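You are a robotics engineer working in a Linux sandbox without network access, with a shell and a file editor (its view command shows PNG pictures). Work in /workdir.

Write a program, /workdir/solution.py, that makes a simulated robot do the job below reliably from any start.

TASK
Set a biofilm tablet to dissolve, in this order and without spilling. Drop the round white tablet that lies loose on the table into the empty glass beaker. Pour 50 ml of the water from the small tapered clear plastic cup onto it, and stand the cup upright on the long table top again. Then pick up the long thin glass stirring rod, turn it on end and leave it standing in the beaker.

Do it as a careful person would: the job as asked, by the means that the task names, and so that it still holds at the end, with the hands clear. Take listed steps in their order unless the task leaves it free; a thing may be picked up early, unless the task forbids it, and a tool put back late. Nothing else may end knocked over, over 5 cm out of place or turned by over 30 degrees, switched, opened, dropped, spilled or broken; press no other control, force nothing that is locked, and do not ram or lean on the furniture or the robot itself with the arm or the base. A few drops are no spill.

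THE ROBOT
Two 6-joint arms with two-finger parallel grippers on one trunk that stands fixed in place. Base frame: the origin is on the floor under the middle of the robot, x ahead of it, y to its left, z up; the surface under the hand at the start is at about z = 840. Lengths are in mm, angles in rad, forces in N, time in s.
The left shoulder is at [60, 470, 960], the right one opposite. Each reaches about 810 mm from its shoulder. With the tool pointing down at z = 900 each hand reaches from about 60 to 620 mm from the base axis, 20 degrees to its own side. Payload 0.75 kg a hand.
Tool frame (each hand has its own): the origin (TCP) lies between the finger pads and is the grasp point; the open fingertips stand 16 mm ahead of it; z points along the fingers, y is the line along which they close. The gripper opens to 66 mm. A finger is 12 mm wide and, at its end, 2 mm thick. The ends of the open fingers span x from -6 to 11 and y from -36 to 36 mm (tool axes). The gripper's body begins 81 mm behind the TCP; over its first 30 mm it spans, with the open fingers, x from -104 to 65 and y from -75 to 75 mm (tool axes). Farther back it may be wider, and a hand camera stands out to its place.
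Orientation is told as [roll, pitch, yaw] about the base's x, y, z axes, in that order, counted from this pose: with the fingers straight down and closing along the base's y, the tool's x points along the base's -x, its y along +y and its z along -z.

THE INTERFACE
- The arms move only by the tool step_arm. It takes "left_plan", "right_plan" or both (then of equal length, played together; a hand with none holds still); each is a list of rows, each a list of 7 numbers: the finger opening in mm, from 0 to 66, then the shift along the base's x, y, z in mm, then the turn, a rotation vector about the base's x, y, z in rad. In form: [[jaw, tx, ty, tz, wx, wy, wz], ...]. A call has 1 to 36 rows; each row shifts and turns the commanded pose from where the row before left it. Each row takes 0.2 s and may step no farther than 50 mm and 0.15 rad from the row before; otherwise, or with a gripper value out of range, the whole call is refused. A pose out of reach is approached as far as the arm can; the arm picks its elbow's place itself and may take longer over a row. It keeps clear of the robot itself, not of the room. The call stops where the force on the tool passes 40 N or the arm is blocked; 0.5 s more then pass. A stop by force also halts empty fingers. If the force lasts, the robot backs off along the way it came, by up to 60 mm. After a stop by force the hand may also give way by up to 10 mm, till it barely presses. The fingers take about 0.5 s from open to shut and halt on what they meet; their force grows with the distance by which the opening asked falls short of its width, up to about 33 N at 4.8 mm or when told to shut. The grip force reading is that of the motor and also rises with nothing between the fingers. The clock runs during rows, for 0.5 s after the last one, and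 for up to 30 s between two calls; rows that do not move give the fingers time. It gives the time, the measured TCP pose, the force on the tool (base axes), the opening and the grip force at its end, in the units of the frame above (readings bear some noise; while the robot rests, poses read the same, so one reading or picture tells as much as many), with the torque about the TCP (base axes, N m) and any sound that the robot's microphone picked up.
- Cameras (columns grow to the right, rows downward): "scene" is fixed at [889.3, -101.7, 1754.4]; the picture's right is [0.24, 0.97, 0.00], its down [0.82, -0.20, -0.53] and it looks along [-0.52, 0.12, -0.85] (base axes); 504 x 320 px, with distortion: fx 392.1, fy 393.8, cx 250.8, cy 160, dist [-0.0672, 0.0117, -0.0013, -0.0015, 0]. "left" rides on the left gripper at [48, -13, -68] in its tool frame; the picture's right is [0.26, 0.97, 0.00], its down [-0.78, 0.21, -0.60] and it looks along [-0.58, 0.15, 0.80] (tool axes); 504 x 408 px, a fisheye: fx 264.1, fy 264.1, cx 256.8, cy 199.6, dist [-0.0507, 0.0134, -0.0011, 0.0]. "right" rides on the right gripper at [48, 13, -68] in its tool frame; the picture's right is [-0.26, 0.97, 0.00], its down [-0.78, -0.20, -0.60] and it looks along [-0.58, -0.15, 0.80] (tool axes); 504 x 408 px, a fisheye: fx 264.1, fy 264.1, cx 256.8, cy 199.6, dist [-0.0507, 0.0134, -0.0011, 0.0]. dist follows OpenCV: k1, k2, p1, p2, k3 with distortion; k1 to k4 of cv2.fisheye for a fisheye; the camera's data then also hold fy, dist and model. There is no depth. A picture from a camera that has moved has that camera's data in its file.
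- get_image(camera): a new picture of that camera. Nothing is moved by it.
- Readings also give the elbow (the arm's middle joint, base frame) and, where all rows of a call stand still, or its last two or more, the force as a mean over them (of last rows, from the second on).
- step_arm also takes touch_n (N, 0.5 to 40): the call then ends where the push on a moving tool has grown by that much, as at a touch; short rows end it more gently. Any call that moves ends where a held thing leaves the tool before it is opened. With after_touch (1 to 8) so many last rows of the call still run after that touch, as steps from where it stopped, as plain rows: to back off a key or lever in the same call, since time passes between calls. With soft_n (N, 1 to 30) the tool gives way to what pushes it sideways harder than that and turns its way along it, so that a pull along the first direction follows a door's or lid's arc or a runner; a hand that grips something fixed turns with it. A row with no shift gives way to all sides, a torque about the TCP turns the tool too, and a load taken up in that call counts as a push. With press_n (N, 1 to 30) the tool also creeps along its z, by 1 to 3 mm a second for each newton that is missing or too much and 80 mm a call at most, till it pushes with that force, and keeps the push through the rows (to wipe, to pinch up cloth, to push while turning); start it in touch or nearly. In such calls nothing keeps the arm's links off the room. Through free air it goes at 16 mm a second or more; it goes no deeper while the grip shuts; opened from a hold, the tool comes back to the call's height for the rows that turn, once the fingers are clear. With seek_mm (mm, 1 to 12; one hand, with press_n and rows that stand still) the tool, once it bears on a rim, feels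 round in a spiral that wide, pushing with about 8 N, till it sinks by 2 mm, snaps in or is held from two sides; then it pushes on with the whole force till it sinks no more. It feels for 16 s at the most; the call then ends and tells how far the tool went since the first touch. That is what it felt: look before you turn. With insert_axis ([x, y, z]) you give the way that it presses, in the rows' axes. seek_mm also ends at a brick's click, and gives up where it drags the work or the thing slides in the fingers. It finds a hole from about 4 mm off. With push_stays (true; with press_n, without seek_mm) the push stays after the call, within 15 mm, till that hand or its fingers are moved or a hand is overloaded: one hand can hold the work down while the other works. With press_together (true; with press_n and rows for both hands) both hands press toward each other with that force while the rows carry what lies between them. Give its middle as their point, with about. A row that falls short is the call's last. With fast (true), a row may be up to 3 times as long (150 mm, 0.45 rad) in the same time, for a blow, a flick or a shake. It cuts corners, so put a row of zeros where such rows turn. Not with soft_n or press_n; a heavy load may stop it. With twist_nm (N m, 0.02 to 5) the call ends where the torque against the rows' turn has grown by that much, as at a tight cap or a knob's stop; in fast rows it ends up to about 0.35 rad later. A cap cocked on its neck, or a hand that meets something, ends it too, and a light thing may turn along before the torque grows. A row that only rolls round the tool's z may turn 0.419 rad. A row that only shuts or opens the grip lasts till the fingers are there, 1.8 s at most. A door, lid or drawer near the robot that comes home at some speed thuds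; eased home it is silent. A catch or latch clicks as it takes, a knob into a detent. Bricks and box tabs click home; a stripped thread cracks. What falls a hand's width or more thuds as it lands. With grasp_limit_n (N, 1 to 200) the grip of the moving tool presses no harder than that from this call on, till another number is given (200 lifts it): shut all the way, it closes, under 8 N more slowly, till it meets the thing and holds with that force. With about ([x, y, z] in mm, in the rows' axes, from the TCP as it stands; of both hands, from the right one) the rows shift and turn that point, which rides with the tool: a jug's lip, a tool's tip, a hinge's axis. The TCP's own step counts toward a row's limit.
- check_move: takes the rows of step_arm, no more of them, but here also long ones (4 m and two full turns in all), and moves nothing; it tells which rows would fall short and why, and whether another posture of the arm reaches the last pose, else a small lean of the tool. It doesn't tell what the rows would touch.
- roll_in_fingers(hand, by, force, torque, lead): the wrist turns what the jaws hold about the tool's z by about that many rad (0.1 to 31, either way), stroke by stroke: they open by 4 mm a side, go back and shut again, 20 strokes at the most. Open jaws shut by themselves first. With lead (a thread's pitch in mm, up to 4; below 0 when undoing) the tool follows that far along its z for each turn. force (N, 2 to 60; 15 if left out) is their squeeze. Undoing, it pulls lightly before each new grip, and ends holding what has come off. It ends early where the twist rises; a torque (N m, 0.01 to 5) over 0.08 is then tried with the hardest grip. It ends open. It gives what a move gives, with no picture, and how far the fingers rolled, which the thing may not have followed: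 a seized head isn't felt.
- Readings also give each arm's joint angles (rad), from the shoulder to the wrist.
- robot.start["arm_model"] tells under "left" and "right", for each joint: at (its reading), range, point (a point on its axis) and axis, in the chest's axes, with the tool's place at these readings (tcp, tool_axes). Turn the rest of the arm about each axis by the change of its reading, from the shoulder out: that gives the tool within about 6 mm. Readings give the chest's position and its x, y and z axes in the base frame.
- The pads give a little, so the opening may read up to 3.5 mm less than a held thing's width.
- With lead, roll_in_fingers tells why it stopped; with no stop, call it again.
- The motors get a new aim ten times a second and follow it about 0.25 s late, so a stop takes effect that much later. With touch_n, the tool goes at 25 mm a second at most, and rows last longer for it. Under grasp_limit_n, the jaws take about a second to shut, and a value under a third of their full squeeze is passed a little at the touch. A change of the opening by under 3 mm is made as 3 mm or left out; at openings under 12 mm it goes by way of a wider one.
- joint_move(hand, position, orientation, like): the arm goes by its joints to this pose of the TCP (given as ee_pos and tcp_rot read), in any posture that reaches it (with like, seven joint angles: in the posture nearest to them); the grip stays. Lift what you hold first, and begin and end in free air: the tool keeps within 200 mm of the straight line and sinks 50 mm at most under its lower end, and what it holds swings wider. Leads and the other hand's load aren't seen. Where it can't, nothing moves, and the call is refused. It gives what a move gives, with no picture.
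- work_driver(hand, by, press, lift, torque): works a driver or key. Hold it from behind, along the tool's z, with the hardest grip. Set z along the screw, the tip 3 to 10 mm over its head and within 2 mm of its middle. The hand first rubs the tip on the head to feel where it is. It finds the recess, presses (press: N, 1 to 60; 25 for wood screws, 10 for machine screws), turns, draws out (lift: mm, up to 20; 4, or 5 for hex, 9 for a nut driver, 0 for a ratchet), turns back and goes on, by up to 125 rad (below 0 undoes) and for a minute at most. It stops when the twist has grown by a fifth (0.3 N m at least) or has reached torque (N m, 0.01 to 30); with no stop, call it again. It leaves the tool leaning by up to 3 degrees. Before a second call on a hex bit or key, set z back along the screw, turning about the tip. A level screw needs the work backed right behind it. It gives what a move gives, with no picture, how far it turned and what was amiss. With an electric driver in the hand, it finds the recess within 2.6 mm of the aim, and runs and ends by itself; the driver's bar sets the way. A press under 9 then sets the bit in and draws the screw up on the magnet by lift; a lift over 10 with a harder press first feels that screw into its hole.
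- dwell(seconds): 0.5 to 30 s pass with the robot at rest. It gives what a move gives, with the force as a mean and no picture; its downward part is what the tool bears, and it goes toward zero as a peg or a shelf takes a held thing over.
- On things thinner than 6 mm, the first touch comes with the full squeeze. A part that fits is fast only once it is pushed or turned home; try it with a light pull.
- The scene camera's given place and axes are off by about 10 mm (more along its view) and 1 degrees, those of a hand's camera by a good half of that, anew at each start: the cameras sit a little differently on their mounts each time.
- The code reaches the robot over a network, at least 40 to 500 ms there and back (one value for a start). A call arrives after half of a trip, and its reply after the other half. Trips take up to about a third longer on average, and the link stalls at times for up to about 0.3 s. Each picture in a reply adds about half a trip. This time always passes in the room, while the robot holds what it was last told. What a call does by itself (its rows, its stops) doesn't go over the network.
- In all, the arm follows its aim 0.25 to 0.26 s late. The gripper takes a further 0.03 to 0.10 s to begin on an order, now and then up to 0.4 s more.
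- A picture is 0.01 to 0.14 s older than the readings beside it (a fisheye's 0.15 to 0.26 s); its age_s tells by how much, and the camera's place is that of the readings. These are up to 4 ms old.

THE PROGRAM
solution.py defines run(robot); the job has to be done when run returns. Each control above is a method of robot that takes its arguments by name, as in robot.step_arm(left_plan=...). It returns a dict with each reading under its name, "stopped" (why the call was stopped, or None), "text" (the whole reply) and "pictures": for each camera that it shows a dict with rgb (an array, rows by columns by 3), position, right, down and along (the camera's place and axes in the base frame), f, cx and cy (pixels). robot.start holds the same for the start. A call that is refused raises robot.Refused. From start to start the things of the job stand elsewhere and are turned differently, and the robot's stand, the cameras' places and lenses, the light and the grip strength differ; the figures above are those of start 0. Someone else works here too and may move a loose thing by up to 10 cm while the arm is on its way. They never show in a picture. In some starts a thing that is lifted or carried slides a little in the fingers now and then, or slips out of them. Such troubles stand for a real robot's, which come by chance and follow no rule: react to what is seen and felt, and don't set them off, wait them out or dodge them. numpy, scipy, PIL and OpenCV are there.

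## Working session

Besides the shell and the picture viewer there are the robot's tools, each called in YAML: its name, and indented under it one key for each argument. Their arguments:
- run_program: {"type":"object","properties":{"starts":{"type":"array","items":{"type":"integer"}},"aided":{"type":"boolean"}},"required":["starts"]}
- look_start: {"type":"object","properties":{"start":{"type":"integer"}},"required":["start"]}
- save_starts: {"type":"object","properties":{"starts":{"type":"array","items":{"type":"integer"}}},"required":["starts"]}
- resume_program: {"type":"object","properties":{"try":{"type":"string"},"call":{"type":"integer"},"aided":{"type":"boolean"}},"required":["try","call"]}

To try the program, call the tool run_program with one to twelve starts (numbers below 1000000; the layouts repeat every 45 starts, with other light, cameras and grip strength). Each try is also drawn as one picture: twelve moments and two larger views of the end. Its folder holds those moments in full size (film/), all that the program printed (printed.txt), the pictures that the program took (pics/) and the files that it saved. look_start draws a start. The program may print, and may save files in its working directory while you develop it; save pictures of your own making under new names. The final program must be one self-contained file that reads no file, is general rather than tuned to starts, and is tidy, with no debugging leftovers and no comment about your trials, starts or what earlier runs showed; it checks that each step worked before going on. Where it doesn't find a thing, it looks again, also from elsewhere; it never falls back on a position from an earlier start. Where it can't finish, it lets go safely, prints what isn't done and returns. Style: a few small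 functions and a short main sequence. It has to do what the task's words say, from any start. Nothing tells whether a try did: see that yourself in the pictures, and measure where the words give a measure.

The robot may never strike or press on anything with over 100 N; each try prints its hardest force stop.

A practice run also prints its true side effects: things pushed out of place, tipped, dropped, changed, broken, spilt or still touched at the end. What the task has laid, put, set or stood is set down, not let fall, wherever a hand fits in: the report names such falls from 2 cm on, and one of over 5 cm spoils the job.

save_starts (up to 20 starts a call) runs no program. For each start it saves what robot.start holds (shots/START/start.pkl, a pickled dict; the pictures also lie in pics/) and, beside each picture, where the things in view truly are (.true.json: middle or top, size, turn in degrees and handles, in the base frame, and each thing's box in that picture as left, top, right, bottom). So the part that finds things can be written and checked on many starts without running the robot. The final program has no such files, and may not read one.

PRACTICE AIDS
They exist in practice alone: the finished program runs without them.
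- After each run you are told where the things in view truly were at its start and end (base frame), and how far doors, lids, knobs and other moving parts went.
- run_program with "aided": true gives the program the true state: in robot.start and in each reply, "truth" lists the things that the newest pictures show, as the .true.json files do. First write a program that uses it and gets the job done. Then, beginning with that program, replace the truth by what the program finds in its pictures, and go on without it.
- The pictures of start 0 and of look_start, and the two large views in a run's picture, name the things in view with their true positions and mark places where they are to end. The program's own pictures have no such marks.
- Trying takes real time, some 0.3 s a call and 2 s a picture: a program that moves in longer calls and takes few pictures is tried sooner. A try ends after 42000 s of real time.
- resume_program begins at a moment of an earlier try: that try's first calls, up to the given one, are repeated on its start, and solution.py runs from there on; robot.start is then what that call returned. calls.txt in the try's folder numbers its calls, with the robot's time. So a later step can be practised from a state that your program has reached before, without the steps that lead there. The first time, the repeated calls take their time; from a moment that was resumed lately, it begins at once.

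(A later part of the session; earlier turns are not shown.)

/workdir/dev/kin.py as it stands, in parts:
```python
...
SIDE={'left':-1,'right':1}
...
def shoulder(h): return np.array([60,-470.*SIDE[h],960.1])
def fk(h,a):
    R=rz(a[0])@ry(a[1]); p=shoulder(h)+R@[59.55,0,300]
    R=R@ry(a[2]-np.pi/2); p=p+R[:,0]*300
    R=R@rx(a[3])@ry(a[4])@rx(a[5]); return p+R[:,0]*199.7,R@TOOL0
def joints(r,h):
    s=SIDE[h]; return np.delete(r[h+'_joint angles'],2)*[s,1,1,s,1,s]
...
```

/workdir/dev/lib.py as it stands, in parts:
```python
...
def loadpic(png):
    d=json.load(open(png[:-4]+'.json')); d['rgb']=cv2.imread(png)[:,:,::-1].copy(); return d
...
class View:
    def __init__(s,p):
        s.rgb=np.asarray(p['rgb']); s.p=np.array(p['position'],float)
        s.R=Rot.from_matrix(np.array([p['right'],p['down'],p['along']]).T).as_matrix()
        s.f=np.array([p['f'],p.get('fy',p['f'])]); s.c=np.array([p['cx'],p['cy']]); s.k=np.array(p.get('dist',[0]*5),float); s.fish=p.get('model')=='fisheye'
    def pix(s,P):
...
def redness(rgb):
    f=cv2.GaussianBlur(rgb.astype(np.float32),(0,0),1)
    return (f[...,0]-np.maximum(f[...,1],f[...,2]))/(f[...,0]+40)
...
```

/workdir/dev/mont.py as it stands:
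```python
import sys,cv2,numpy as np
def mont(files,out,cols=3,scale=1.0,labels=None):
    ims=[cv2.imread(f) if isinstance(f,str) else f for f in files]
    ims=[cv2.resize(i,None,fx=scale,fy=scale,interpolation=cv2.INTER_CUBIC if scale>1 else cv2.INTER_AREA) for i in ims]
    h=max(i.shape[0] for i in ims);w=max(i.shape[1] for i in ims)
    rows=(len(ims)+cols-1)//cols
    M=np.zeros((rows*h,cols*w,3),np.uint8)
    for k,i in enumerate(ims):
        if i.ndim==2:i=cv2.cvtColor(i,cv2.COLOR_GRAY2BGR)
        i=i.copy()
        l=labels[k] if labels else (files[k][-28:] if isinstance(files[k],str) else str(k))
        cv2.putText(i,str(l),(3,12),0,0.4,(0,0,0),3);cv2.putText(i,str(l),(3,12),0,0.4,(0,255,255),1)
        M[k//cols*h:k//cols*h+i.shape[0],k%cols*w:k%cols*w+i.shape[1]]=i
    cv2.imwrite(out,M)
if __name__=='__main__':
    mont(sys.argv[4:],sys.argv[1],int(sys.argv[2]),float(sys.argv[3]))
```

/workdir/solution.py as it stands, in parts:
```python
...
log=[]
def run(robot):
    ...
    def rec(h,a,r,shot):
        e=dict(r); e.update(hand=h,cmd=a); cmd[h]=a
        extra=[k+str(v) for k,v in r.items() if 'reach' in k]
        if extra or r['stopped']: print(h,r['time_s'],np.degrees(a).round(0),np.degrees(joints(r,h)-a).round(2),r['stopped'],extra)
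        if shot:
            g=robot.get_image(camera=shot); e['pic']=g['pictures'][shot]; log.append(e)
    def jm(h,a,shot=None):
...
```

View /workdir/v/a.png

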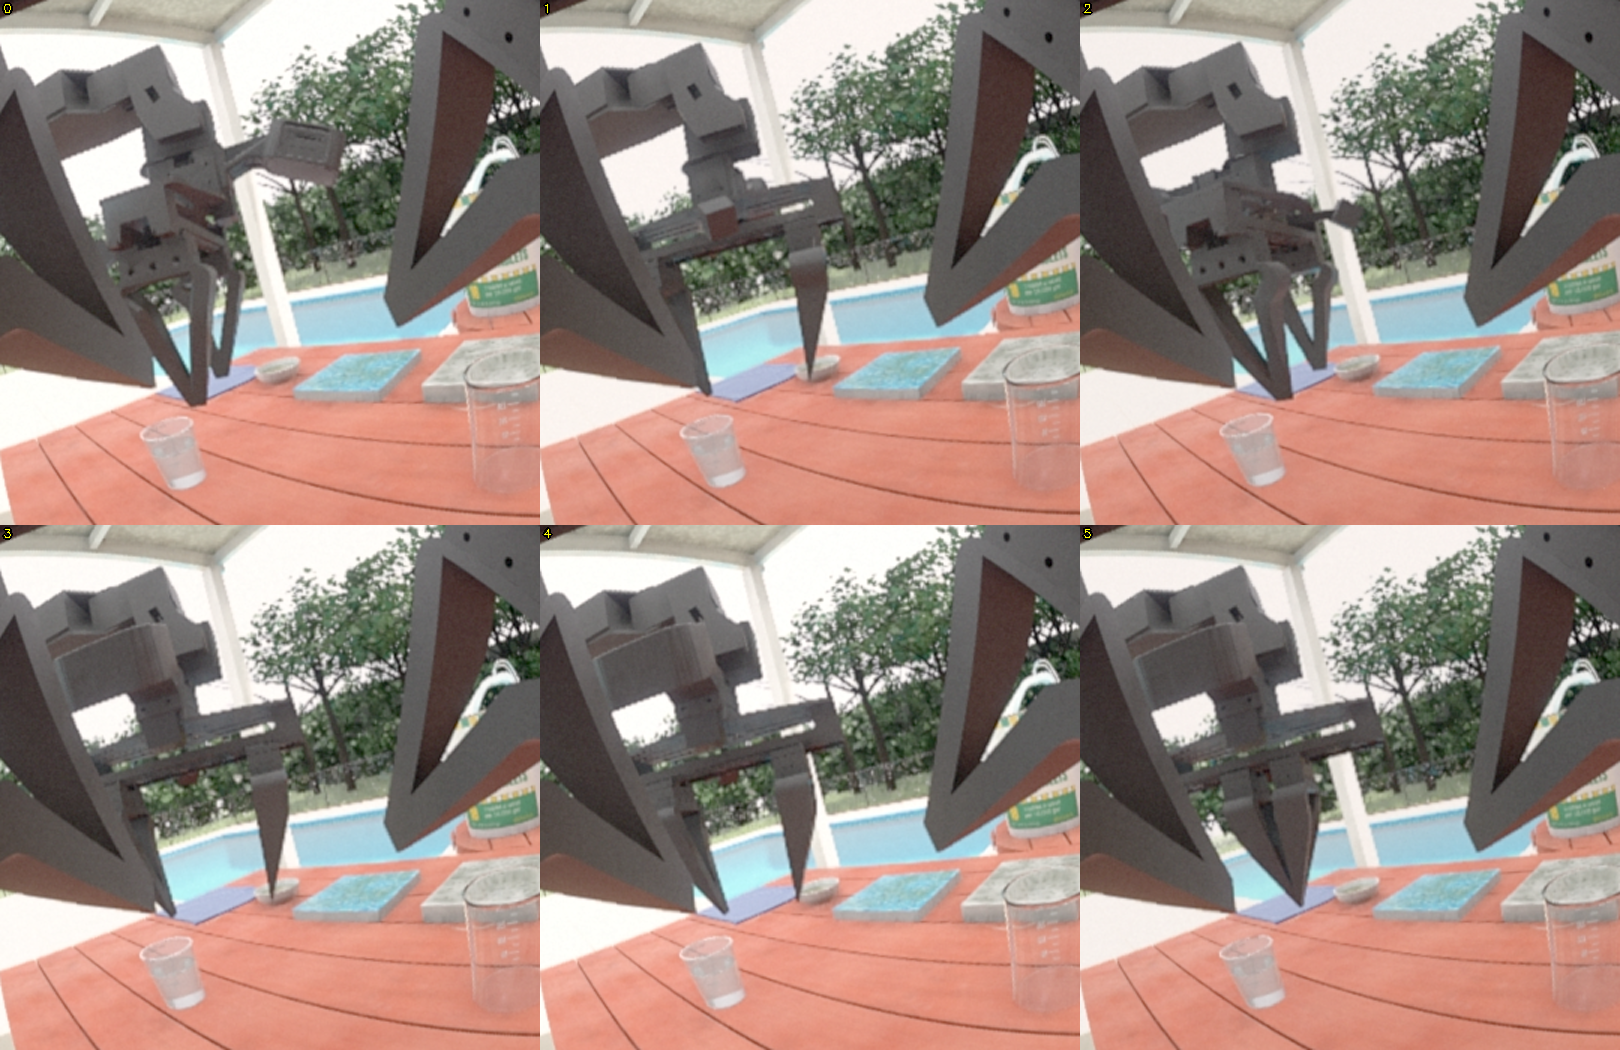

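```bash
cd /workdir; cat > /tmp/a.py <<'E'
import sys; sys.path.insert(0,'/workdir/dev')
from lib import *
from kin import *
RC={'right':np.array([[-0.2574, -0.7748, -0.5774], [0.9663, -0.2071, -0.1529], [-0.0011, -0.5973, 0.802]])}
RC['left']=np.diag([1,-1,1])@RC['right']@np.diag([-1,1,1])
def sdf(v):
    R=cv2.resize(v.rgb[...,0],None,fx=2,fy=2,interpolation=cv2.INTER_LINEAR); tab=np.median(v.rgb[...,0][redness(v.rgb)>.3])
    m=cv2.morphologyEx((R<.62*tab).astype(np.uint8),cv2.MORPH_OPEN,cv2.getStructuringElement(cv2.MORPH_ELLIPSE,(9,9)))
    return ndi.gaussian_filter(ndi.distance_transform_edt(m==0)-ndi.distance_transform_edt(m),1)/2
def edges(g,gap):
    w0,w1,g0,a,b,c,d,t0=g
    A=np.array([w0,g0,16]);B=np.array([w1,g0,16]); t=np.linspace(.1,1,10)[:,None]
    P=np.r_[A+(B-A)*np.linspace(.2,.8,8)[:,None],A+t*[-a,b,-20],B+[0,t0,0]+t*[c,d,-20]]+[0,gap/2,0]
    return np.r_[P,P*[1,-1,1]]
def res(D,g,x):
    o=[]
    for v,S,gap,h in D:
        v.p=np.array([48,12.5*SIDE[h],-68.3])+x[:3]; v.R=Rot.from_rotvec(x[3:]*.01745).as_matrix()@RC[h]
        o.append(ndi.map_coordinates(S,(v.pix(edges(g,gap))*2+.5).T[::-1],order=1,mode='nearest'))
    return np.r_[np.concatenate(o)/.3,x/[6,6,6,.4,.4,1.5]]
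data=[]
for run in ['005_start9','006_start1','006_start2','006_start24']:
    L=pickle.load(open(f'runs/{run}/log.pkl','rb'))
    for h,idx in [('left',[2,3,5]),('right',[37,38,40])]:
        data.append([(View(L[i]['pic']),sdf(View(L[i]['pic'])),L[i][h+'_finger_gap'],h) for i in idx]); print([d[2] for d in data[-1]],end='')
for s in range(40):
    for h in SIDE:
        v=View(loadpic(f'shots/{s}/pics/000_{h}.png'))
        if abs(v.p[1])<300: data.append([(v,sdf(v).astype(np.float32),66,h)])
g=np.array([-5,5,.5,2,0,8,6,1.5]); X=[]
G=np.stack(np.meshgrid(*[np.arange(-18,19,2.)]*3),-1).reshape(-1,3)
for D in data:
    v,S,gap,h=D[-1]; v.p=np.array([48,12.5*SIDE[h],-68.3]); v.R=RC[h]
    c=np.minimum(np.abs(ndi.map_coordinates(S,(v.pix(edges(g,gap)-G[:,None])*2+.5).T[::-1],order=1,mode='nearest')),10).mean(0)
    X.append(np.r_[G[c.argmin()],0,0,0])
X=[least_squares(lambda x:res(D,g,x),x,loss='soft_l1').x for D,x in zip(data,X)]
from scipy.sparse import lil_matrix
n=[len(res(D,g,x)) for D,x in zip(data,X)]; Sp=lil_matrix((sum(n),8+6*len(X))); Sp[:,:8]=1; o=0
for i,k in enumerate(n): Sp[o:o+k,8+6*i:14+6*i]=1; o+=k
r=least_squares(lambda z:np.concatenate([res(D,z[:8],z[8+6*i:14+6*i]) for i,D in enumerate(data)]),np.r_[g,np.ravel(X)],jac_sparsity=Sp,loss='soft_l1',max_nfev=150,x_scale='jac')
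g=r.x[:8];X=r.x[8:].reshape(-1,6); print('\n',g,X.mean(0),X.std(0),np.abs(X).max(0)); print(X[:8].round(1))
print(np.sort([np.sqrt(np.mean(res(D,g,x)[:-6]**2))*.3 for D,x in zip(data,X)])[::-1][[0,1,2,3,4,10,30]])
E
time python3 /tmp/a.py
```

```text
[40.0, 20.0, 66.0][40.0, 20.0, 66.0][40.0, 20.0, 65.6][40.0, 20.0, 65.9][40.0, 20.0, 65.9][40.0, 20.0, 65.7][39.9, 20.1, 65.7][39.9, 20.1, 65.7]
 [-3.58  6.5   0.34  4.96  0.95  4.9   6.92  1.24] [-2.6  -0.17  0.97 -0.07 -0.69  0.04] [4.66 3.29 6.22 0.62 0.63 0.43] [12.88  8.24 13.88  1.77  2.83  1.4 ]
[[-11.6   3.9   8.1   0.5  -2.    0.7]
 [  5.3  -3.   -5.3  -0.9  -0.7  -0.2]
 [ -0.6   3.4   3.1   1.1  -0.7   0.4]
 [ -2.5  -5.6  13.   -0.5  -0.4  -0.5]
 [ -6.3   4.1   8.5   0.7  -1.3  -0.3]
 [  0.2  -2.1  -9.   -0.3  -1.9   0.5]
 [ -6.5   0.7   8.3   1.3  -1.7   1.1]
 [  6.3   2.8  -8.   -1.6  -1.9  -1.4]]
[2.95 2.09 1.23 1.01 0.71 0.51 0.38]
real	0m17.655s
user	0m15.703s
sys	0m1.465s
```

```bash
cd /workdir; cat > /tmp/c.py <<'E'
import sys; sys.path.insert(0,'/workdir/dev')
from lib import *
from kin import *
for run in ['005_start9','006_start1','006_start2','006_start24']:
    L=pickle.load(open(f'runs/{run}/log.pkl','rb'))
    for h in SIDE:
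        E=[e for e in L if e['hand']==h]; A=np.degrees([joints(e,h) for e in E]); C=np.degrees([e['cmd'] for e in E]); D=np.diff(C,axis=0); e=(A-C)[1:]
        o=[]
        for j in (0,1,2,4,5):
            p=D[:,j]>3; m=D[:,j]<-3
            o.append(f"j{j} +:{e[p,j].mean():5.2f}({e[p,j].std():.2f}) -:{e[m,j].mean():5.2f}({e[m,j].std():.2f})")
        k=np.abs(D[:,1])>3; rr=np.array([np.hypot(*(fk(h,np.radians(a))[0]-shoulder(h))[:2]) for a in A[1:]])/500
        M=np.c_[np.ones(k.sum()),rr[k]-1,np.sign(D[k,1]),np.sign(D[k,1])*(rr[k]-1)]; c=np.linalg.lstsq(M,e[k,1],rcond=None)[0]
        print(run[9:],h[0],*o,c,(M@c-e[k,1]).std().round(2))
E
python3 /tmp/c.py; sed -i 's/R<.62\*tab/R<(tab+np.median(v.rgb[...,0][(v.rgb.max(2)<.45*tab)\&(v.rgb.max(2)>15)]))\/2.1/; s/x\/\[6,6,6,.4,.4,1.5\]/x\/[6,6,6,.03,.03,.5]/' /tmp/a.py; python3 /tmp/a.py | tail -11
```

```text
9 l j0 +:-0.11(0.11) -: 0.06(0.09) j1 +: 0.20(0.22) -: 2.00(0.54) j2 +:-0.02(0.28) -: 0.81(0.33) j4 +:-0.21(0.25) -: 0.40(0.29) j5 +:-0.14(0.50) -: 0.33(0.21) [ 1.2   1.47 -1.02 -0.74] 0.19
9 r j0 +:-0.21(0.11) -: 0.18(0.09) j1 +: 0.31(0.16) -: 2.01(0.34) j2 +: 0.06(0.25) -: 0.73(0.28) j4 +:-0.15(0.32) -: 0.42(0.17) j5 +:-0.20(0.52) -: 0.08(0.23) [ 1.19  0.94 -0.93 -0.44] 0.17
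1 l j0 +:-0.18(0.09) -: 0.07(0.11) j1 +: 0.02(0.19) -: 2.24(0.48) j2 +:-0.04(0.23) -: 1.27(0.38) j4 +:-0.36(0.33) -: 0.22(0.22) j5 +: 0.21(1.57) -: 0.23(0.18) [ 1.1   1.57 -1.27 -0.42] 0.24
1 r j0 +:-0.08(0.20) -: 0.20(0.07) j1 +: 0.24(0.14) -: 1.93(0.41) j2 +: 0.00(0.24) -: 0.91(0.23) j4 +:-0.17(0.21) -: 0.44(0.17) j5 +:-0.11(0.22) -: 0.32(0.37) [ 1.12  0.98 -0.9  -0.69] 0.19
2 l j0 +:-0.17(0.08) -: 0.19(0.06) j1 +: 0.23(0.24) -: 2.36(0.34) j2 +:-0.15(0.19) -: 0.65(0.36) j4 +:-0.16(0.28) -: 0.53(0.22) j5 +: 0.17(0.61) -: 0.31(0.10) [ 1.27  1.21 -1.12 -0.08] 0.22
2 r j0 +:-0.16(0.12) -: 0.06(0.09) j1 +: 0.48(0.27) -: 1.94(0.47) j2 +:-0.24(0.21) -: 0.63(0.34) j4 +: 0.07(0.23) -: 0.60(0.33) j5 +:-0.38(0.21) -: 0.11(0.21) [ 1.26  1.49 -0.89 -0.27] 0.25
24 l j0 +:-0.11(0.15) -: 0.16(0.10) j1 +: 0.04(0.67) -: 2.25(0.39) j2 +:-0.11(0.33) -: 1.17(1.02) j4 +:-0.46(0.78) -: 0.31(0.21) j5 +: 0.11(0.87) -: 0.29(0.19) [ 1.18  0.6  -1.11 -0.9 ] 0.52
24 r j0 +:-0.13(0.09) -: 0.06(0.12) j1 +: 0.21(0.26) -: 1.86(0.42) j2 +: 0.01(0.16) -: 0.93(0.43) j4 +:-0.32(0.29) -: 0.47(0.16) j5 +:-0.35(0.18) -: 0.04(0.29) [ 1.08  1.41 -0.98 -0.49] 0.2
[40.0, 20.0, 66.0][40.0, 20.0, 66.0][40.0, 20.0, 65.6][40.0, 20.0, 65.9][40.0, 20.0, 65.9][40.0, 20.0, 65.7][39.9, 20.1, 65.7][39.9, 20.1, 65.7]
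 [-3.44  6.57  0.35  6.07  1.37  4.27  8.02  1.1 ] [-3.63 -0.07  0.77 -0.02 -0.    0.07] [4.8  3.35 6.22 0.21 0.04 0.4 ] [14.03  7.64 14.04  0.77  0.24  1.03]
[[-14.    3.1   7.5   0.    0.    0.5]
 [  4.   -1.2  -5.3  -0.    0.    0.3]
 [ -1.8   2.    3.2   0.3   0.   -0. ]
 [ -3.1  -5.1  13.   -0.1   0.1  -0.3]
 [ -7.8   3.3   7.8   0.3  -0.   -0.5]
 [ -2.7  -1.5 -10.1  -0.    0.1   0.6]
 [ -8.8  -1.1   8.1   0.2  -0.    0.5]
 [  3.2   4.7  -9.1  -0.7   0.1  -0.9]]
[3.43 2.3  1.38 1.26 0.71 0.43 0.34]
```

```bash
cd /workdir; mkdir -p parts; cat > parts/p1.py <<'E'
"""Drop a tablet into a beaker, pour 50 ml of water on it and stand a stirring rod in it.

The arms read their poses some degrees wrong, so every hand picture is placed by the seams
between the table's planks, and the pictures together calibrate the arm. Things are found
and approached in those pictures. Lengths are in mm, angles in rad.
"""
from collections import namedtuple
from functools import cached_property
from itertools import product

import cv2
import numpy as np
from numpy.linalg import norm
from scipy import ndimage
from scipy.optimize import brentq, least_squares
from scipy.spatial.transform import Rotation

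DEG = np.pi / 180
X, Y, Z = np.eye(3)

# The table and the things: radius at the foot, radius at the top, height.
Shape = namedtuple("Shape", "name foot top height")
TABLET = Shape("tablet", 25.0, 24.0, 20.0)
BEAKER = Shape("beaker", 34.0, 34.7, 94.0)
CUP = Shape("cup", 21.5, 29.0, 67.0)
ROD_LENGTH, ROD_RADIUS = 250.0, 3.5
TABLE_Z, PLANK = 840.0, 88.0
WORK_AREA = np.array([[190.0, -660.0], [740.0, 600.0]])
DOSE_ML = 50.0

# The arm. A posture is: waist, shoulder, elbow, forearm roll, wrist pitch, wrist roll.
UPPER_ARM, CRANK, FOREARM, HAND = 305.85, 0.196, 300.0, 199.7
JOINT_LOW = np.array([-2.9, -1.7, 0.42, -1.3, -1.75, -2.95])
JOINT_HIGH = np.array([2.9, 1.19, 2.9, 1.3, 2.12, 2.95])
TOOL_IN_HAND = np.array([[0.0, 0, 1], [0, 1, 0], [-1, 0, 0]])
TOOL_DOWN = np.diag([-1.0, 1, -1])
OPEN = 66.0
# Spread of: joint offsets, sag of three joints, camera turn, camera shift, shoulder x and z.
ERROR_SPREAD = np.r_[np.array([1.5, 1.5, 2, 3.5, 3, 1, 0.5, 1.5, 0.7, 0.3, 0.3, 0.7]) * DEG,
                     1.5, 1.5, 1.5, 20, 10]
PLAY = np.r_[[0.2 * DEG] * 3, [1.3] * 3]


class Trouble(Exception):
    """A step cannot be carried out."""


# ---------------------------------------------------------------- geometry

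def turn(rotvec):
    return Rotation.from_rotvec(rotvec).as_matrix()


def turn_between(new, old):
    return Rotation.from_matrix(new @ np.swapaxes(old, -1, -2)).as_rotvec()


def unit(v):
    return v / (norm(v, axis=-1, keepdims=True) + 1e-12)


def heading(angle):
    return np.stack([np.cos(angle), np.sin(angle), np.zeros_like(angle)], -1)


def compass(count):
    return heading(np.arange(count) * 2 * np.pi / count)


def lattice(*axes):
    return np.stack(np.meshgrid(*axes, indexing="ij"), -1).reshape(-1, len(axes)).astype(float)


def pick(image, uv):
    """Values of a one-channel image at fractional (column, row) places."""
    return ndimage.map_coordinates(image, [uv[..., 1], uv[..., 0]], order=1, mode="nearest")


def disc(size):
    return cv2.getStructuringElement(cv2.MORPH_ELLIPSE, (size, size))


# ---------------------------------------------------------------- pictures

class View:
    """A hand camera's picture, with the camera's place and axes."""

    def __init__(self, picture):
        self.rgb = np.asarray(picture["rgb"], np.float32)
        self.focus = np.array([picture["f"], picture["fy"]])
        self.centre = np.array([picture["cx"], picture["cy"]])
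        self.lens = np.r_[np.asarray(picture["dist"])[::-1], 1]
        self.place = np.array(picture["position"], float)
        self.axes = np.array([picture[key] for key in ("right", "down", "along")], float).T

    def pixels(self, points):
        local = (points - self.place) @ self.axes
        off_axis = norm(local[..., :2], axis=-1, keepdims=True) + 1e-9
        angle = np.arctan2(off_axis, local[..., 2:])
        radius = angle * np.polyval(self.lens, np.minimum(angle, 2) ** 2)
        return local[..., :2] / off_axis * radius * self.focus + self.centre

    def rays(self, uv):
        """Directions through pixels, in the camera's axes."""
        flat = (uv - self.centre) / self.focus
        angle = radius = norm(flat, axis=-1, keepdims=True) + 1e-9
        for _ in range(8):
            angle = radius / np.polyval(self.lens, angle ** 2)
        return np.concatenate([flat / radius * np.sin(angle), np.cos(angle)], -1)

    def at(self, image, points):
        return pick(image, self.pixels(points))

    @cached_property
    def wood(self):
        """Where the red table top shows."""
        red, green, blue = cv2.split(cv2.GaussianBlur(self.rgb, (0, 0), 1))
        return (red - np.maximum(green, blue)) / (red + 40) > 0.27

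    @cached_property
    def wood_colour(self):
        return np.median(self.rgb[self.wood] if self.wood.any() else self.rgb[:, 250], axis=0)

    @cached_property
    def light(self):
        """Logarithm of each colour's brightness against the table's."""
        floor = 0.1 * self.wood_colour[0]
        return np.log((self.rgb + floor) / (self.wood_colour + floor))

    @cached_property
    def pale(self):
        """0 on the table, about 1 on what is white or grey, between them on glass."""
        tint = np.log(self.wood_colour + 0.1 * self.wood_colour[0])
        weights = np.float32([-1, 0.5, 0.5])
        return self.light @ weights / max(-tint @ weights, 0.2)

    @cached_property
    def clear(self):
        """1 where neither the robot nor the lens's edge is in the way."""
        dark = (self.rgb.max(2) < 0.45 * self.wood_colour[0]).astype(np.uint8)
        dark = cv2.morphologyEx(dark, cv2.MORPH_OPEN, disc(9))
        dark[[0, -1]] = dark[:, [0, -1]] = 1
        return 1 - cv2.dilate(dark, disc(7)).astype(np.float32)


def seam_rays(view):
    """Rays through the dark lines on the table, and the normals of their planes of sight."""
    ridges = []
    for scale in (1.2, 3.0):
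        dx, dy, xx, xy, yy = (ndimage.gaussian_filter(view.light[..., 0], scale, order=order)
                              for order in ((0, 1), (1, 0), (0, 2), (1, 1), (2, 0)))
        angle = np.arctan2(2 * xy, xx - yy) / 2
        bend = np.maximum((xx + yy) / 2 + np.hypot((xx - yy) / 2, xy), 1e-6)
        offset = -(dx * np.cos(angle) + dy * np.sin(angle)) / bend
        ridges.append((bend * scale ** 2, offset, angle, np.full_like(bend, 2.5 * scale + 1)))
    depth, offset, angle, width = np.where(ridges[0][0] > ridges[1][0], *ridges)
    on = (depth > 0.05) & (abs(offset) < 0.5)
    across = heading(angle[on])[:, :2]
    uv = np.argwhere(on)[:, ::-1] + across * offset[on, None]
    rays = view.rays(uv)
    normals = unit(np.cross(rays, view.rays(uv + across[:, ::-1] * [1, -1])))
    keep = (rays @ view.axes[2] < -0.15) & (abs(normals @ view.axes[1]) < 0.25)
    for side in (-1, 1):
        keep &= pick(view.wood.astype(float), uv + side * across * width[on, None]) > 0.9
    return rays[keep], normals[keep]


def seam_misses(place, axes, rays, seam_x):
    """Angles by which the rays miss the nearest seam; one seam runs along y at seam_x."""
    ahead, rise, height = rays @ axes[0], rays @ axes[2], place[..., 2:] - TABLE_Z
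    hit = place[..., :1] - ahead * height / np.minimum(rise, -0.02)
    reach = seam_x + np.round((hit - seam_x) / PLANK) * PLANK - place[..., :1]
    return (ahead * height + rise * reach) / np.hypot(height, reach)


def search_seams(view, rays, normals):
    """From a rough camera pose: the pose that lines the seams up, and the x of a seam."""
    fit = least_squares(lambda w: np.r_[normals @ (turn(w) @ view.axes)[1] / 0.03, w / 0.06],
                        np.zeros(3), loss="cauchy")
    options = []
    for pitch, lift in product(np.arange(-9, 9.1, 0.5), range(-30, 31, 3)):
        axes, place = turn(Y * pitch * DEG) @ turn(fit.x) @ view.axes, view.place + lift * Z
        hit = place[0] - rays @ axes[0] * (place[2] - TABLE_Z) / np.minimum(rays @ axes[2], -0.02)
        wave = np.exp(2j * np.pi * hit / PLANK).mean()
        options.append((abs(wave) - 2e-5 * lift ** 2 - 2e-4 * pitch ** 2,
                        place, axes, np.angle(wave) * PLANK / (2 * np.pi)))
    return max(options, key=lambda option: option[0])[1:]


def fit_seams(place, axes, rays, seam_x):
    """The camera pose that the seams give and the weight it deserves, or None."""
    def misses(d):
        seams = seam_misses(place + d[3:], turn(d[:3]) @ axes, rays, seam_x)
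        return np.r_[seams / 0.004, d / PLAY / 15]

    change = np.zeros(6)
    for tolerance in (8, 2, 0.5):
        fit = least_squares(misses, change, loss="cauchy", f_scale=tolerance, x_scale=PLAY)
        change = fit.x
    good = abs(fit.fun[:-6]) < 1
    if good.sum() < max(60, 0.4 * len(rays)):
        return None
    knowledge = fit.jac[:-6].T @ fit.jac[:-6] * min(1, 300 / good.sum())
    weight = np.linalg.inv(np.linalg.inv(knowledge + np.diag(1e-6 / PLAY ** 2)) + np.diag(PLAY ** 2))
    return place + change[3:], turn(change[:3]) @ axes, np.linalg.cholesky((weight + weight.T) / 2).T


def fingertip_outline(gap):
    """Points on the edges of both fingertips that a hand camera sees, in the tool frame."""
    back, front = np.array([-3.45, 0.35, 16]), np.array([6.55, 0.35, 16])
    share = np.linspace(0.1, 1, 10)[:, None]
    edges = np.r_[np.linspace(back, front, 12)[2:-2], back + share * [-6.1, 1.4, -20],
                  front + [0, 1.1, 0] + share * [4.3, 8.0, -20]] + Y * gap / 2
    return np.r_[edges, edges * [1, -1, 1]]


def fit_mount(view, side, gap):
    """The camera's place and axes in the tool frame, from where it sees the fingertips."""
    place = np.array([48, 12.5 * side, -68.3])
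    axes = np.array([[-0.2574 * side, -0.7748, -0.5774],
                     [0.9663, -0.2071 * side, -0.1529 * side],
                     [-0.0011 * side, -0.5973, 0.8020]])
    red, wood = cv2.resize(view.rgb[..., 0], None, fx=2, fy=2), view.wood_colour[0]
    dark = red < (wood + np.median(red[(red > 15) & (red < 0.45 * wood)])) / 2.1
    dark = cv2.morphologyEx(dark.astype(np.uint8), cv2.MORPH_OPEN, disc(9))
    distance = ndimage.distance_transform_edt(1 - dark) - ndimage.distance_transform_edt(dark)
    distance = ndimage.gaussian_filter(distance, 1) / 2
    view.place, view.axes = place, axes

    def misses(shift, roll=0.0):
        points = (fingertip_outline(gap) - place - shift) @ turn(Z * roll) + place
        return pick(distance, view.pixels(points) * 2 + 0.5)

    shifts = lattice(*[range(-20, 21, 2)] * 3)
    shift = shifts[np.minimum(abs(misses(shifts[:, None])), 10).mean(1).argmin()]
    fit = least_squares(lambda d: np.r_[misses(d[:3], d[3] * DEG), d[3] / 2], np.r_[shift, 0],
                        loss="cauchy")
    if np.median(abs(fit.fun)) > 0.6:
        return None
    return place + fit.x[:3], turn(Z * fit.x[3] * DEG) @ axes


# ---------------------------------------------------------------- the arms

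def hand_pose(postures):
    """The TCP's place, from the shoulder, and the tool's axes for one posture or many."""
    waist, shoulder, elbow, twist, pitch, roll = np.moveaxis(postures[..., None], -2, 0)
    base = turn(Z * waist)
    upper = base @ turn(Y * (shoulder + CRANK))
    fore = base @ turn(Y * (shoulder + elbow - np.pi / 2))
    hand = fore @ turn(X * twist) @ turn(Y * pitch) @ turn(X * roll)
    return UPPER_ARM * upper[..., 2] + FOREARM * fore[..., 0] + HAND * hand[..., 0], hand @ TOOL_IN_HAND


def to_polar(posture):
    """A posture as: waist, the TCP's radius and height, forearm roll, dip, wrist roll."""
    waist, shoulder, elbow, twist, pitch, roll = posture
    dips = np.array([CRANK, elbow, elbow + pitch]) + shoulder - np.pi / 2
    links = np.array([UPPER_ARM, FOREARM, HAND])
    return np.array([waist, links @ np.cos(dips), -links @ np.sin(dips), twist, dips[2], roll])


def from_polar(polar):
    waist, radius, height, twist, dip, roll = polar
    out, up = radius - HAND * np.cos(dip), height + HAND * np.sin(dip)
    stretch = (out ** 2 + up ** 2 - UPPER_ARM ** 2 - FOREARM ** 2) / (2 * UPPER_ARM * FOREARM)
    bend = np.arccos(np.clip(stretch, -0.99, 0.99))
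    lean = np.arctan2(out, up) - np.arctan2(FOREARM * np.sin(bend), UPPER_ARM + FOREARM * np.cos(bend))
    return np.array([waist, lean - CRANK, bend + CRANK, twist, dip - lean - bend + np.pi / 2, roll])


def friction_lag(posture):
    """How far each joint rests from its aim after turning backward (row 0) or forward (row 1)."""
    lifting = 0.45 + to_polar(posture)[1] / 285
    return np.array([[0.13, lifting, 0.85, 0, 0.42, 0.22], [-0.13, 0.22, -0.05, 0, -0.2, -0.22]]) * DEG


class Arm:
    """One arm with its gripper and camera. It learns its own errors from its pictures."""

    def __init__(self, robot, name):
        self.robot, self.name, self.side = robot, name, 1 if name == "right" else -1
        self.signs = np.array([self.side, 1, 1, self.side, 1, self.side])
        self.shoulder = np.add(robot.start["chest position"], robot.start["arm_model"][name]["point"][1])
        self.errors, self.drift, self.fixes = np.zeros(len(ERROR_SPREAD)), np.zeros(6), []
        self.mount = self.seam_x = None
        self.trim, self.jaw = np.zeros((2, 6)), OPEN
        self.read(robot.start)
        self.aim = self.posture

    def read(self, reply):
        self.posture = np.delete(reply[f"{self.name}_joint angles"], 2) * self.signs
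        self.gap = reply[f"{self.name}_finger_gap"]

    def camera_pose(self, postures, errors):
        """Where the camera truly is at these readings, if the arm has these errors."""
        _, shoulder, elbow, _, pitch, _ = np.moveaxis(postures, -1, 0)
        upper, fore, hand = np.sin(shoulder + CRANK), np.sin(shoulder + elbow), np.sin(shoulder + elbow + pitch)
        loads = np.stack([0.54 * upper + 0.4 * fore + 0.11 * hand, 0.8 * fore + 0.22 * hand, hand], -1)
        true = postures + errors[:6]
        true[..., [1, 2, 4]] += errors[6:9] * loads
        place, axes = hand_pose(true)
        place = place + self.shoulder + [errors[15], 0, errors[16]] + axes @ (self.mount[0] + errors[12:15])
        return place, axes @ turn(errors[9:12]) @ self.mount[1]

    def tool_pose(self, postures=None):
        """The TCP's true place and the tool's true axes, now or at other readings."""
        place, axes = self.camera_pose(self.posture if postures is None else postures, self.errors)
        axes = turn(self.drift[:3]) @ axes @ self.mount[1].T
        return place + self.drift[3:] - axes @ self.mount[0], axes

    def to_room(self, points, posture=None):
        place, axes = self.tool_pose(posture)
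        return place + points @ axes.T

    def to_tool(self, points):
        place, axes = self.tool_pose()
        return (points - place) @ axes

    def calibrate(self, fix):
        """Fit the arm's errors to all camera poses that the seams have given."""
        self.fixes.append((self.posture, *fix))
        postures, places, axes, weights = map(np.array, zip(*self.fixes))

        def misses(errors):
            place, ax = self.camera_pose(postures, errors)
            return np.einsum("nij,nj->ni", weights, np.c_[turn_between(axes, ax), places - place])

        self.errors = least_squares(lambda e: np.r_[misses(e).ravel(), e / ERROR_SPREAD], self.errors,
                                    loss="soft_l1", f_scale=3, x_scale=ERROR_SPREAD, ftol=1e-4).x
        self.drift = PLAY ** 2 * (weights[-1].T @ misses(self.errors)[-1])

    def look(self):
        """Take a picture and work out truly from where it was taken."""
        view = View(self.robot.get_image(camera=self.name)["pictures"][self.name])
        self.mount = self.mount or fit_mount(view, self.side, self.gap)
        if self.mount is None:
            return None
        self.set_camera(view)
        rays, normals = seam_rays(view)
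        place, axes = view.place, view.axes
        if len(rays) > (200 if len(self.fixes) < 3 else 60):
            if len(self.fixes) < 3:
                place, axes, seam_x = search_seams(view, rays, normals)
                self.seam_x = self.seam_x if self.fixes else seam_x
                place = place + X * ((self.seam_x - seam_x + PLANK / 2) % PLANK - PLANK / 2)
            fix = fit_seams(place, axes, rays, self.seam_x)
            if fix:
                self.calibrate(fix)
                self.set_camera(view)
        return view

    def set_camera(self, view):
        place, axes = self.tool_pose()
        view.place, view.axes = place + axes @ self.mount[0], axes @ self.mount[1]

    def outward(self, place):
        """The level direction from the shoulder to a place."""
        return unit((place - self.shoulder) * [1, 1, 0])

    def solve(self, target, dip, roll=0.0, point=np.zeros(3), axes=None):
        """The posture that brings a point of the tool to the target, or None.

        The fingers point away from the shoulder, dip below the level and roll about their
        length, which keeps the wrist calm; or, near to that, they take the given axes."""
        tilt = turn(Y * dip) @ turn(X * roll) @ TOOL_IN_HAND
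        lever, way = tilt @ point, target - self.shoulder
        radius = np.hypot(way[0], way[1])
        swing = np.arcsin(np.clip(lever[1] / radius, -1, 1))
        waist = np.arctan2(way[1], way[0]) - swing
        posture = from_polar([waist, radius * np.cos(swing) - lever[0], way[2] - lever[2], 0, dip, roll])
        weights = np.array([1, 1, 1, 300, 300, 10 if axes is None else 300, 15])
        axes = turn(Z * waist) @ tilt if axes is None else axes
        for _ in range(7):
            trials = posture + np.r_[np.zeros((1, 6)), 1e-4 * np.eye(6)]
            places, turns = self.tool_pose(trials)
            misses = np.c_[places + turns @ point - target, turn_between(turns, axes), trials[:, 3]] * weights
            step = np.linalg.lstsq((misses[1:] - misses[0]).T / 1e-4, -misses[0], rcond=None)[0]
            posture = posture + step / max(1, abs(step).max() / 0.3)
            if abs(step).max() < 1e-3:
                return posture if np.all((posture > JOINT_LOW) & (posture < JOINT_HIGH)) else None
        return None

    def jump(self, posture):
        """Go to a posture by the joints; afterwards the arm's aim is known exactly."""
        place, axes = hand_pose(posture)
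        self.read(self.robot.joint_move(
            hand=self.name, position=(place + self.shoulder).tolist(),
            orientation=Rotation.from_matrix(axes @ TOOL_DOWN).as_euler("xyz").tolist(),
            like=np.insert(posture * self.signs, 2, 0).tolist()))
        self.aim = posture

    def send(self, aims, **options):
        """Play a row for each aim; tell whether the arm got through them all."""
        for first in range(0, len(aims), 36):
            batch = np.array([self.aim, *aims[first:first + 36]])
            places, axes = hand_pose(batch)
            rows = np.c_[np.full(len(batch) - 1, self.jaw), np.diff(places, axis=0),
                         turn_between(axes[1:], axes[:-1])]
            reply = self.robot.step_arm(**{f"{self.name}_plan": rows.tolist()}, **options)
            self.read(reply)
            self.aim = batch[-1]
            if reply["stopped"] or "out of reach" in reply["text"]:
                self.jump(self.posture - friction_lag(self.posture).mean(0))
                return False
        return True

    def follow(self, path):
        """Go along closely spaced postures, aiming ahead of the joints' friction."""
        aims, last, lag = [], self.posture, self.posture - self.aim
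        trend, wanted, joints = np.full(6, -1), lag, np.arange(6)
        for posture in [*path, path[-1], path[-1]]:
            moved = abs(posture - last) > 0.0015
            trend, last = np.where(moved, posture > last, trend), np.where(moved, posture, last)
            wanted = np.where(trend < 0, wanted, (friction_lag(posture) + self.trim)[trend, joints])
            lag = lag + np.clip(wanted - lag, -0.016, 0.016)
            aims.append(posture - lag)
        if not self.send(aims + [path[-1] - wanted]):
            return False
        learnt = np.flatnonzero(trend[:3] >= 0)
        self.trim[trend[learnt], learnt] += 0.7 * (self.posture - path[-1])[learnt]
        self.trim = np.clip(self.trim, -0.008, 0.008)
        return True

    def go(self, *postures, speed=110.0):
        """Move through postures in straight level-and-upright lines, easing in and out."""
        if any(posture is None for posture in postures):
            raise Trouble(f"a place is out of the {self.name} arm's reach")
        corners = np.array([to_polar(posture) for posture in (self.posture, *postures)])
        lengths = norm(np.diff(corners, axis=0) * [corners[:, 1].max(), 1, 1, 300, 250, 250], axis=1)
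        marks = np.r_[0, np.cumsum(lengths + 1e-6)]
        count = int(marks[-1] / (0.2 * speed)) + 3
        pace = np.minimum(np.minimum(np.arange(count), np.arange(count)[::-1]) + 1, 3)
        stations = np.cumsum(pace) / pace.sum() * marks[-1]
        polar = np.transpose([np.interp(stations, marks, column) for column in corners.T])
        self.trim *= np.exp(-marks[-1] / 200)
        if not self.follow([from_polar(row) for row in polar]):
            raise Trouble(f"the {self.name} arm was stopped on its way")

    def settle(self, posture, within=1.5):
        """Creep on until the readings agree with the posture."""
        for _ in range(3):
            if norm(hand_pose(self.posture)[0] - hand_pose(posture)[0]) < within:
                return
            self.go(posture, speed=40)

    def grip(self, jaw, force=200):
        self.jaw = jaw
        self.send([self.aim] * 5, grasp_limit_n=force)
E
cat > /tmp/a.py <<'E'
import sys,time; sys.path[:0]=['/workdir/dev','/workdir/parts']
import pickle, numpy as np
np.set_printoptions(suppress=True,precision=1,linewidth=200)
from p1 import *
class Fake:
    def get_image(s,camera): return {'pictures':{camera:s.pic}}
for run,s in [('005_start9',9),('006_start1',1),('006_start2',2),('006_start24',24)]:
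    L=pickle.load(open(f'runs/{run}/log.pkl','rb')); F=pickle.load(open(f'/tmp/fit{s}.pkl','rb'))
    r=Fake(); r.start=pickle.load(open(f'shots/{s}/start.pkl','rb')); V=[]
    for h in('left','right'):
        a=Arm(r,h); E=[];t=time.time(); D=[]
        for i,(e,f) in enumerate(zip(L,F)):
            if e['hand']!=h or i in(2,3,4,5,37,38,39,40): continue
            a.read(e); r.pic=e['pic']
            pre=a.tool_pose() if a.mount else None
            v=a.look()
            if v is None: print('nomount'); continue
            V.append((i,h,v.place,v.axes))
            if pre: E.append(norm(a.tool_pose()[0]-pre[0]))
            D.append((v.place-f['P'])[[0,2]])
        print(s,h,len(a.fixes),a.mount[0],a.errors[:12]/DEG,a.errors[12:],round((time.time()-t)/len(E),2),np.median(D,0)); print('   ',np.array(E))
        t=time.time(); q=a.solve(np.array([500,0,900.]),.8,.3); print('   ',q/DEG,a.tool_pose(q)[0],time.time()-t)
    pickle.dump(V,open(f'/tmp/views{s}.pkl','wb'))
E
python3 /tmp/a.py
```

```text
9 left 31 [ 33.9  -9.4 -60.7] [-1.5 -0.5  0.6  3.1 -2.3  0.7  0.2 -0.7  0.1 -0.1  0.3  0.4] [ -0.6   0.   -0.1 -14.7  -7.8] 0.08 [-13.2   0.3]
    [1.1 1.9 1.3 2.4 2.9 2.  0.8 1.8 1.9 4.5 3.7 2.5 3.1 0.9 1.8 1.3 1.2 2.  3.2 3.8 2.9 3.  1.9 0.9 0.  2.1 1.8 1.2 1.3 2.  2.8]
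    [-44.9  38.8  72.7  -0.5  26.8  12.4] [500.  -0. 900.] 0.0010123252868652344
9 right 31 [ 52.   11.4 -73.4] [-1.5  0.7  0.   6.4  0.6 -1.3 -0.6 -0.6  0.3  0.2  0.1 -0.3] [ 0.9 -1.2  0.3 -2.6 -2.9] 0.08 [-9.6  0.1]
    [13.4  0.9  1.8  3.5  3.5  4.6  1.3  3.4  0.7  0.9  0.6  2.   0.9  1.2  1.7  3.8  1.4  1.3  1.2  0.9  2.4  1.1  1.4  1.4  0.   3.1  4.7  3.6  2.3  2.6  4.3]
    [47.7 36.9 76.  -0.5 22.6 11.1] [500.  -0. 900.] 0.0007627010345458984
1 left 31 [ 46.1 -11.1 -64.7] [-1.1  0.5 -1.1  3.2  0.5 -0.6 -0.3  0.4  0.3  0.2  0.1 -0.4] [ -0.8   0.9   1.1 -10.8  -7. ] 0.08 [-12.6   0.4]
    [11.5  3.4  1.5  3.3  1.2  1.6  0.4  3.7  3.4  1.8  1.9  1.3  0.8  2.7  1.1  1.4  4.2  2.1  3.2  1.   0.4  1.5  1.4  2.9  0.   1.6  1.6  2.   4.9  1.6  4.7]
    [-45.7  37.3  74.9  -0.3  23.4  14.2] [500.  -0. 900.] 0.0010645389556884766
1 right 31 [ 45.    7.6 -55.1] [ 0.8  0.  -0.1 -2.  -1.5 -1.3  0.1 -0.2  0.   0.   0.2 -0.5] [ 1.  -0.2 -0.3 -9.7 -7. ] 0.09 [-9.   0.2]
    [5.  7.3 0.8 1.4 1.3 0.9 1.  1.1 1.5 1.6 0.6 2.  2.1 1.5 1.3 0.2 0.9 1.1 0.6 3.  1.4 3.7 2.8 1.1 0.  2.1 1.7 2.2 3.4 2.5 3.6]
    [45.7 37.8 73.6  0.3 26.1 21.3] [500.   0. 900.] 0.001043081283569336
2 left 31 [ 40.1  -9.6 -60.1] [ 0.8 -0.1  0.4 -3.   0.1  1.1 -0.1  0.2 -0.1  0.2 -0.3  0.3] [-1.2  1.7  0.8 -2.2 -2.4] 0.09 [-6.6  0.1]
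    [12.8  5.1  1.2  6.6  2.5  0.8  3.1  2.1  1.9  1.4  2.1  2.2  2.3  3.   1.4  0.8  2.2  1.7  1.6  1.7  1.6  1.1  1.4  1.   0.   0.3  1.6  2.4 44.2 39.8  2.9]
    [-47.4  37.2  75.5   0.3  22.9  19.7] [500.   0. 900.] 0.0008642673492431641
2 right 31 [ 45.3  11.1 -78.4] [-0.4  0.2  0.4  2.2  1.   0.3 -0.3 -0.9  0.   0.1  0.3  0.2] [-0.2 -0.5 -0.2 -0.3 -6.1] 0.08 [-7.3  0.1]
    [4.5 1.8 4.2 1.4 3.2 3.2 1.7 0.8 1.1 2.1 1.3 0.5 3.7 0.5 0.8 1.1 1.  3.1 1.9 2.7 0.7 1.4 1.9 0.5 0.  2.1 3.8 1.9 2.5 2.2 2.9]
    [47.2 36.6 76.5 -0.2 21.9 14. ] [500.  -0. 900.] 0.0008144378662109375
24 left 31 [ 39.2 -13.9 -60. ] [ 0.6  0.1 -0.2 -2.1 -3.  -0.1 -0.  -0.6  0.3 -0.4 -0.1 -0.1] [ -0.7   0.5   1.1 -15.   -7.9] 0.07 [-4.8  0.3]
    [2.2 4.2 6.5 0.9 2.  1.9 2.9 1.  1.6 2.1 0.6 1.8 2.9 0.5 1.8 4.  0.3 1.5 1.5 1.3 2.  2.1 0.6 1.3 0.  2.5 2.  4.  2.6 1.8 1.5]
    [-46.4  38.3  73.   -0.   28.3  19.9] [500.  -0. 900.] 0.0010886192321777344
24 right 31 [ 51.   18.9 -76.6] [ 0.7  0.  -0.3 -2.  -0.3 -2.9  0.1 -0.2 -0.1 -0.3 -0.4 -0.8] [  1.7  -1.   -0.1 -10.   -8.4] 0.08 [-12.6   0.1]
    [11.1  1.3  0.1  2.3  4.8  0.7  3.7  1.3  1.3  1.4  1.2  0.5  4.   2.3  1.   1.4  0.9  0.6  1.3  2.4  0.8  5.3  1.6  0.2  0.   0.5  1.7  0.9  2.   2.2  3.5]
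    [45.8 37.9 73.   0.3 26.1 23. ] [500.   0. 900.] 0.0010051727294921875
```

```bash
cd /workdir; cat > /tmp/b.py <<'E'
import sys,time; sys.path[:0]=['/workdir/dev','/workdir/parts']
from lib import loadpic,mont
from p1 import *
ims=[];ims2=[]
for f,(x,y) in [('024_left',(310,100)),('027_left',(305,135)),('014_right',(260,150)),('009_right',(270,140)),('020_left',(190,130))]:
    v=View(loadpic(f'runs/004_start0/pics/{f}.png')); sl=np.s_[y-100:y+100,x-90:x+90]
    ims.append(v.rgb[sl][...,::-1].astype(np.uint8)); ims2.append(np.clip(80+v.pale[sl]*350,0,255).astype(np.uint8))
mont(ims+ims2,'v/a.png',5,2)
E
python3 /tmp/b.py
```

```text
(no output)
```

View /workdir/v/a.png

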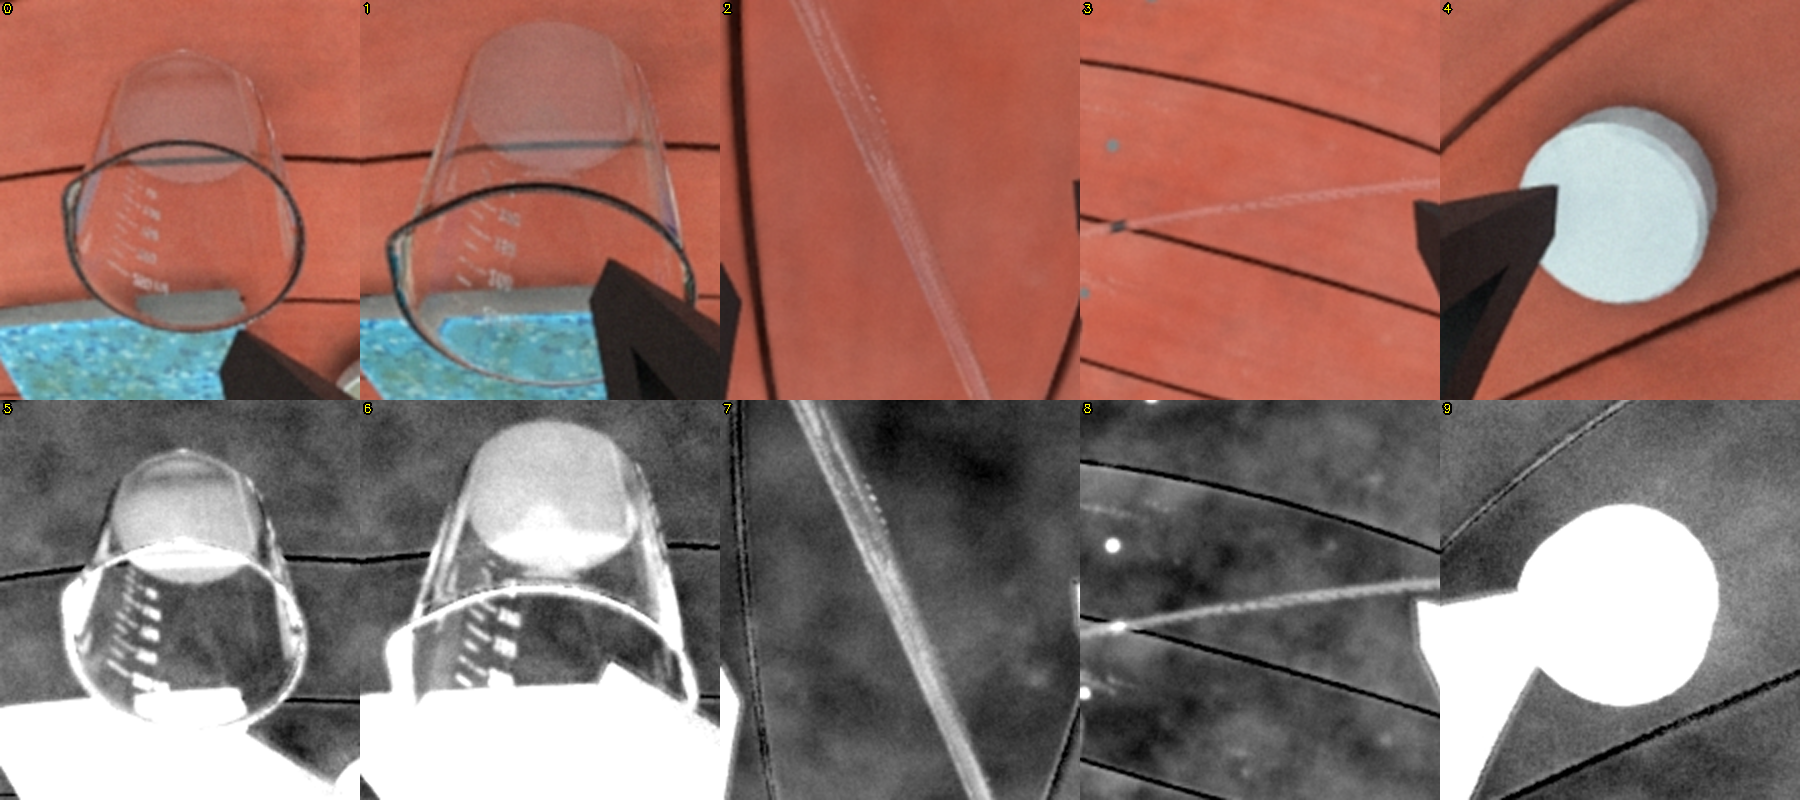

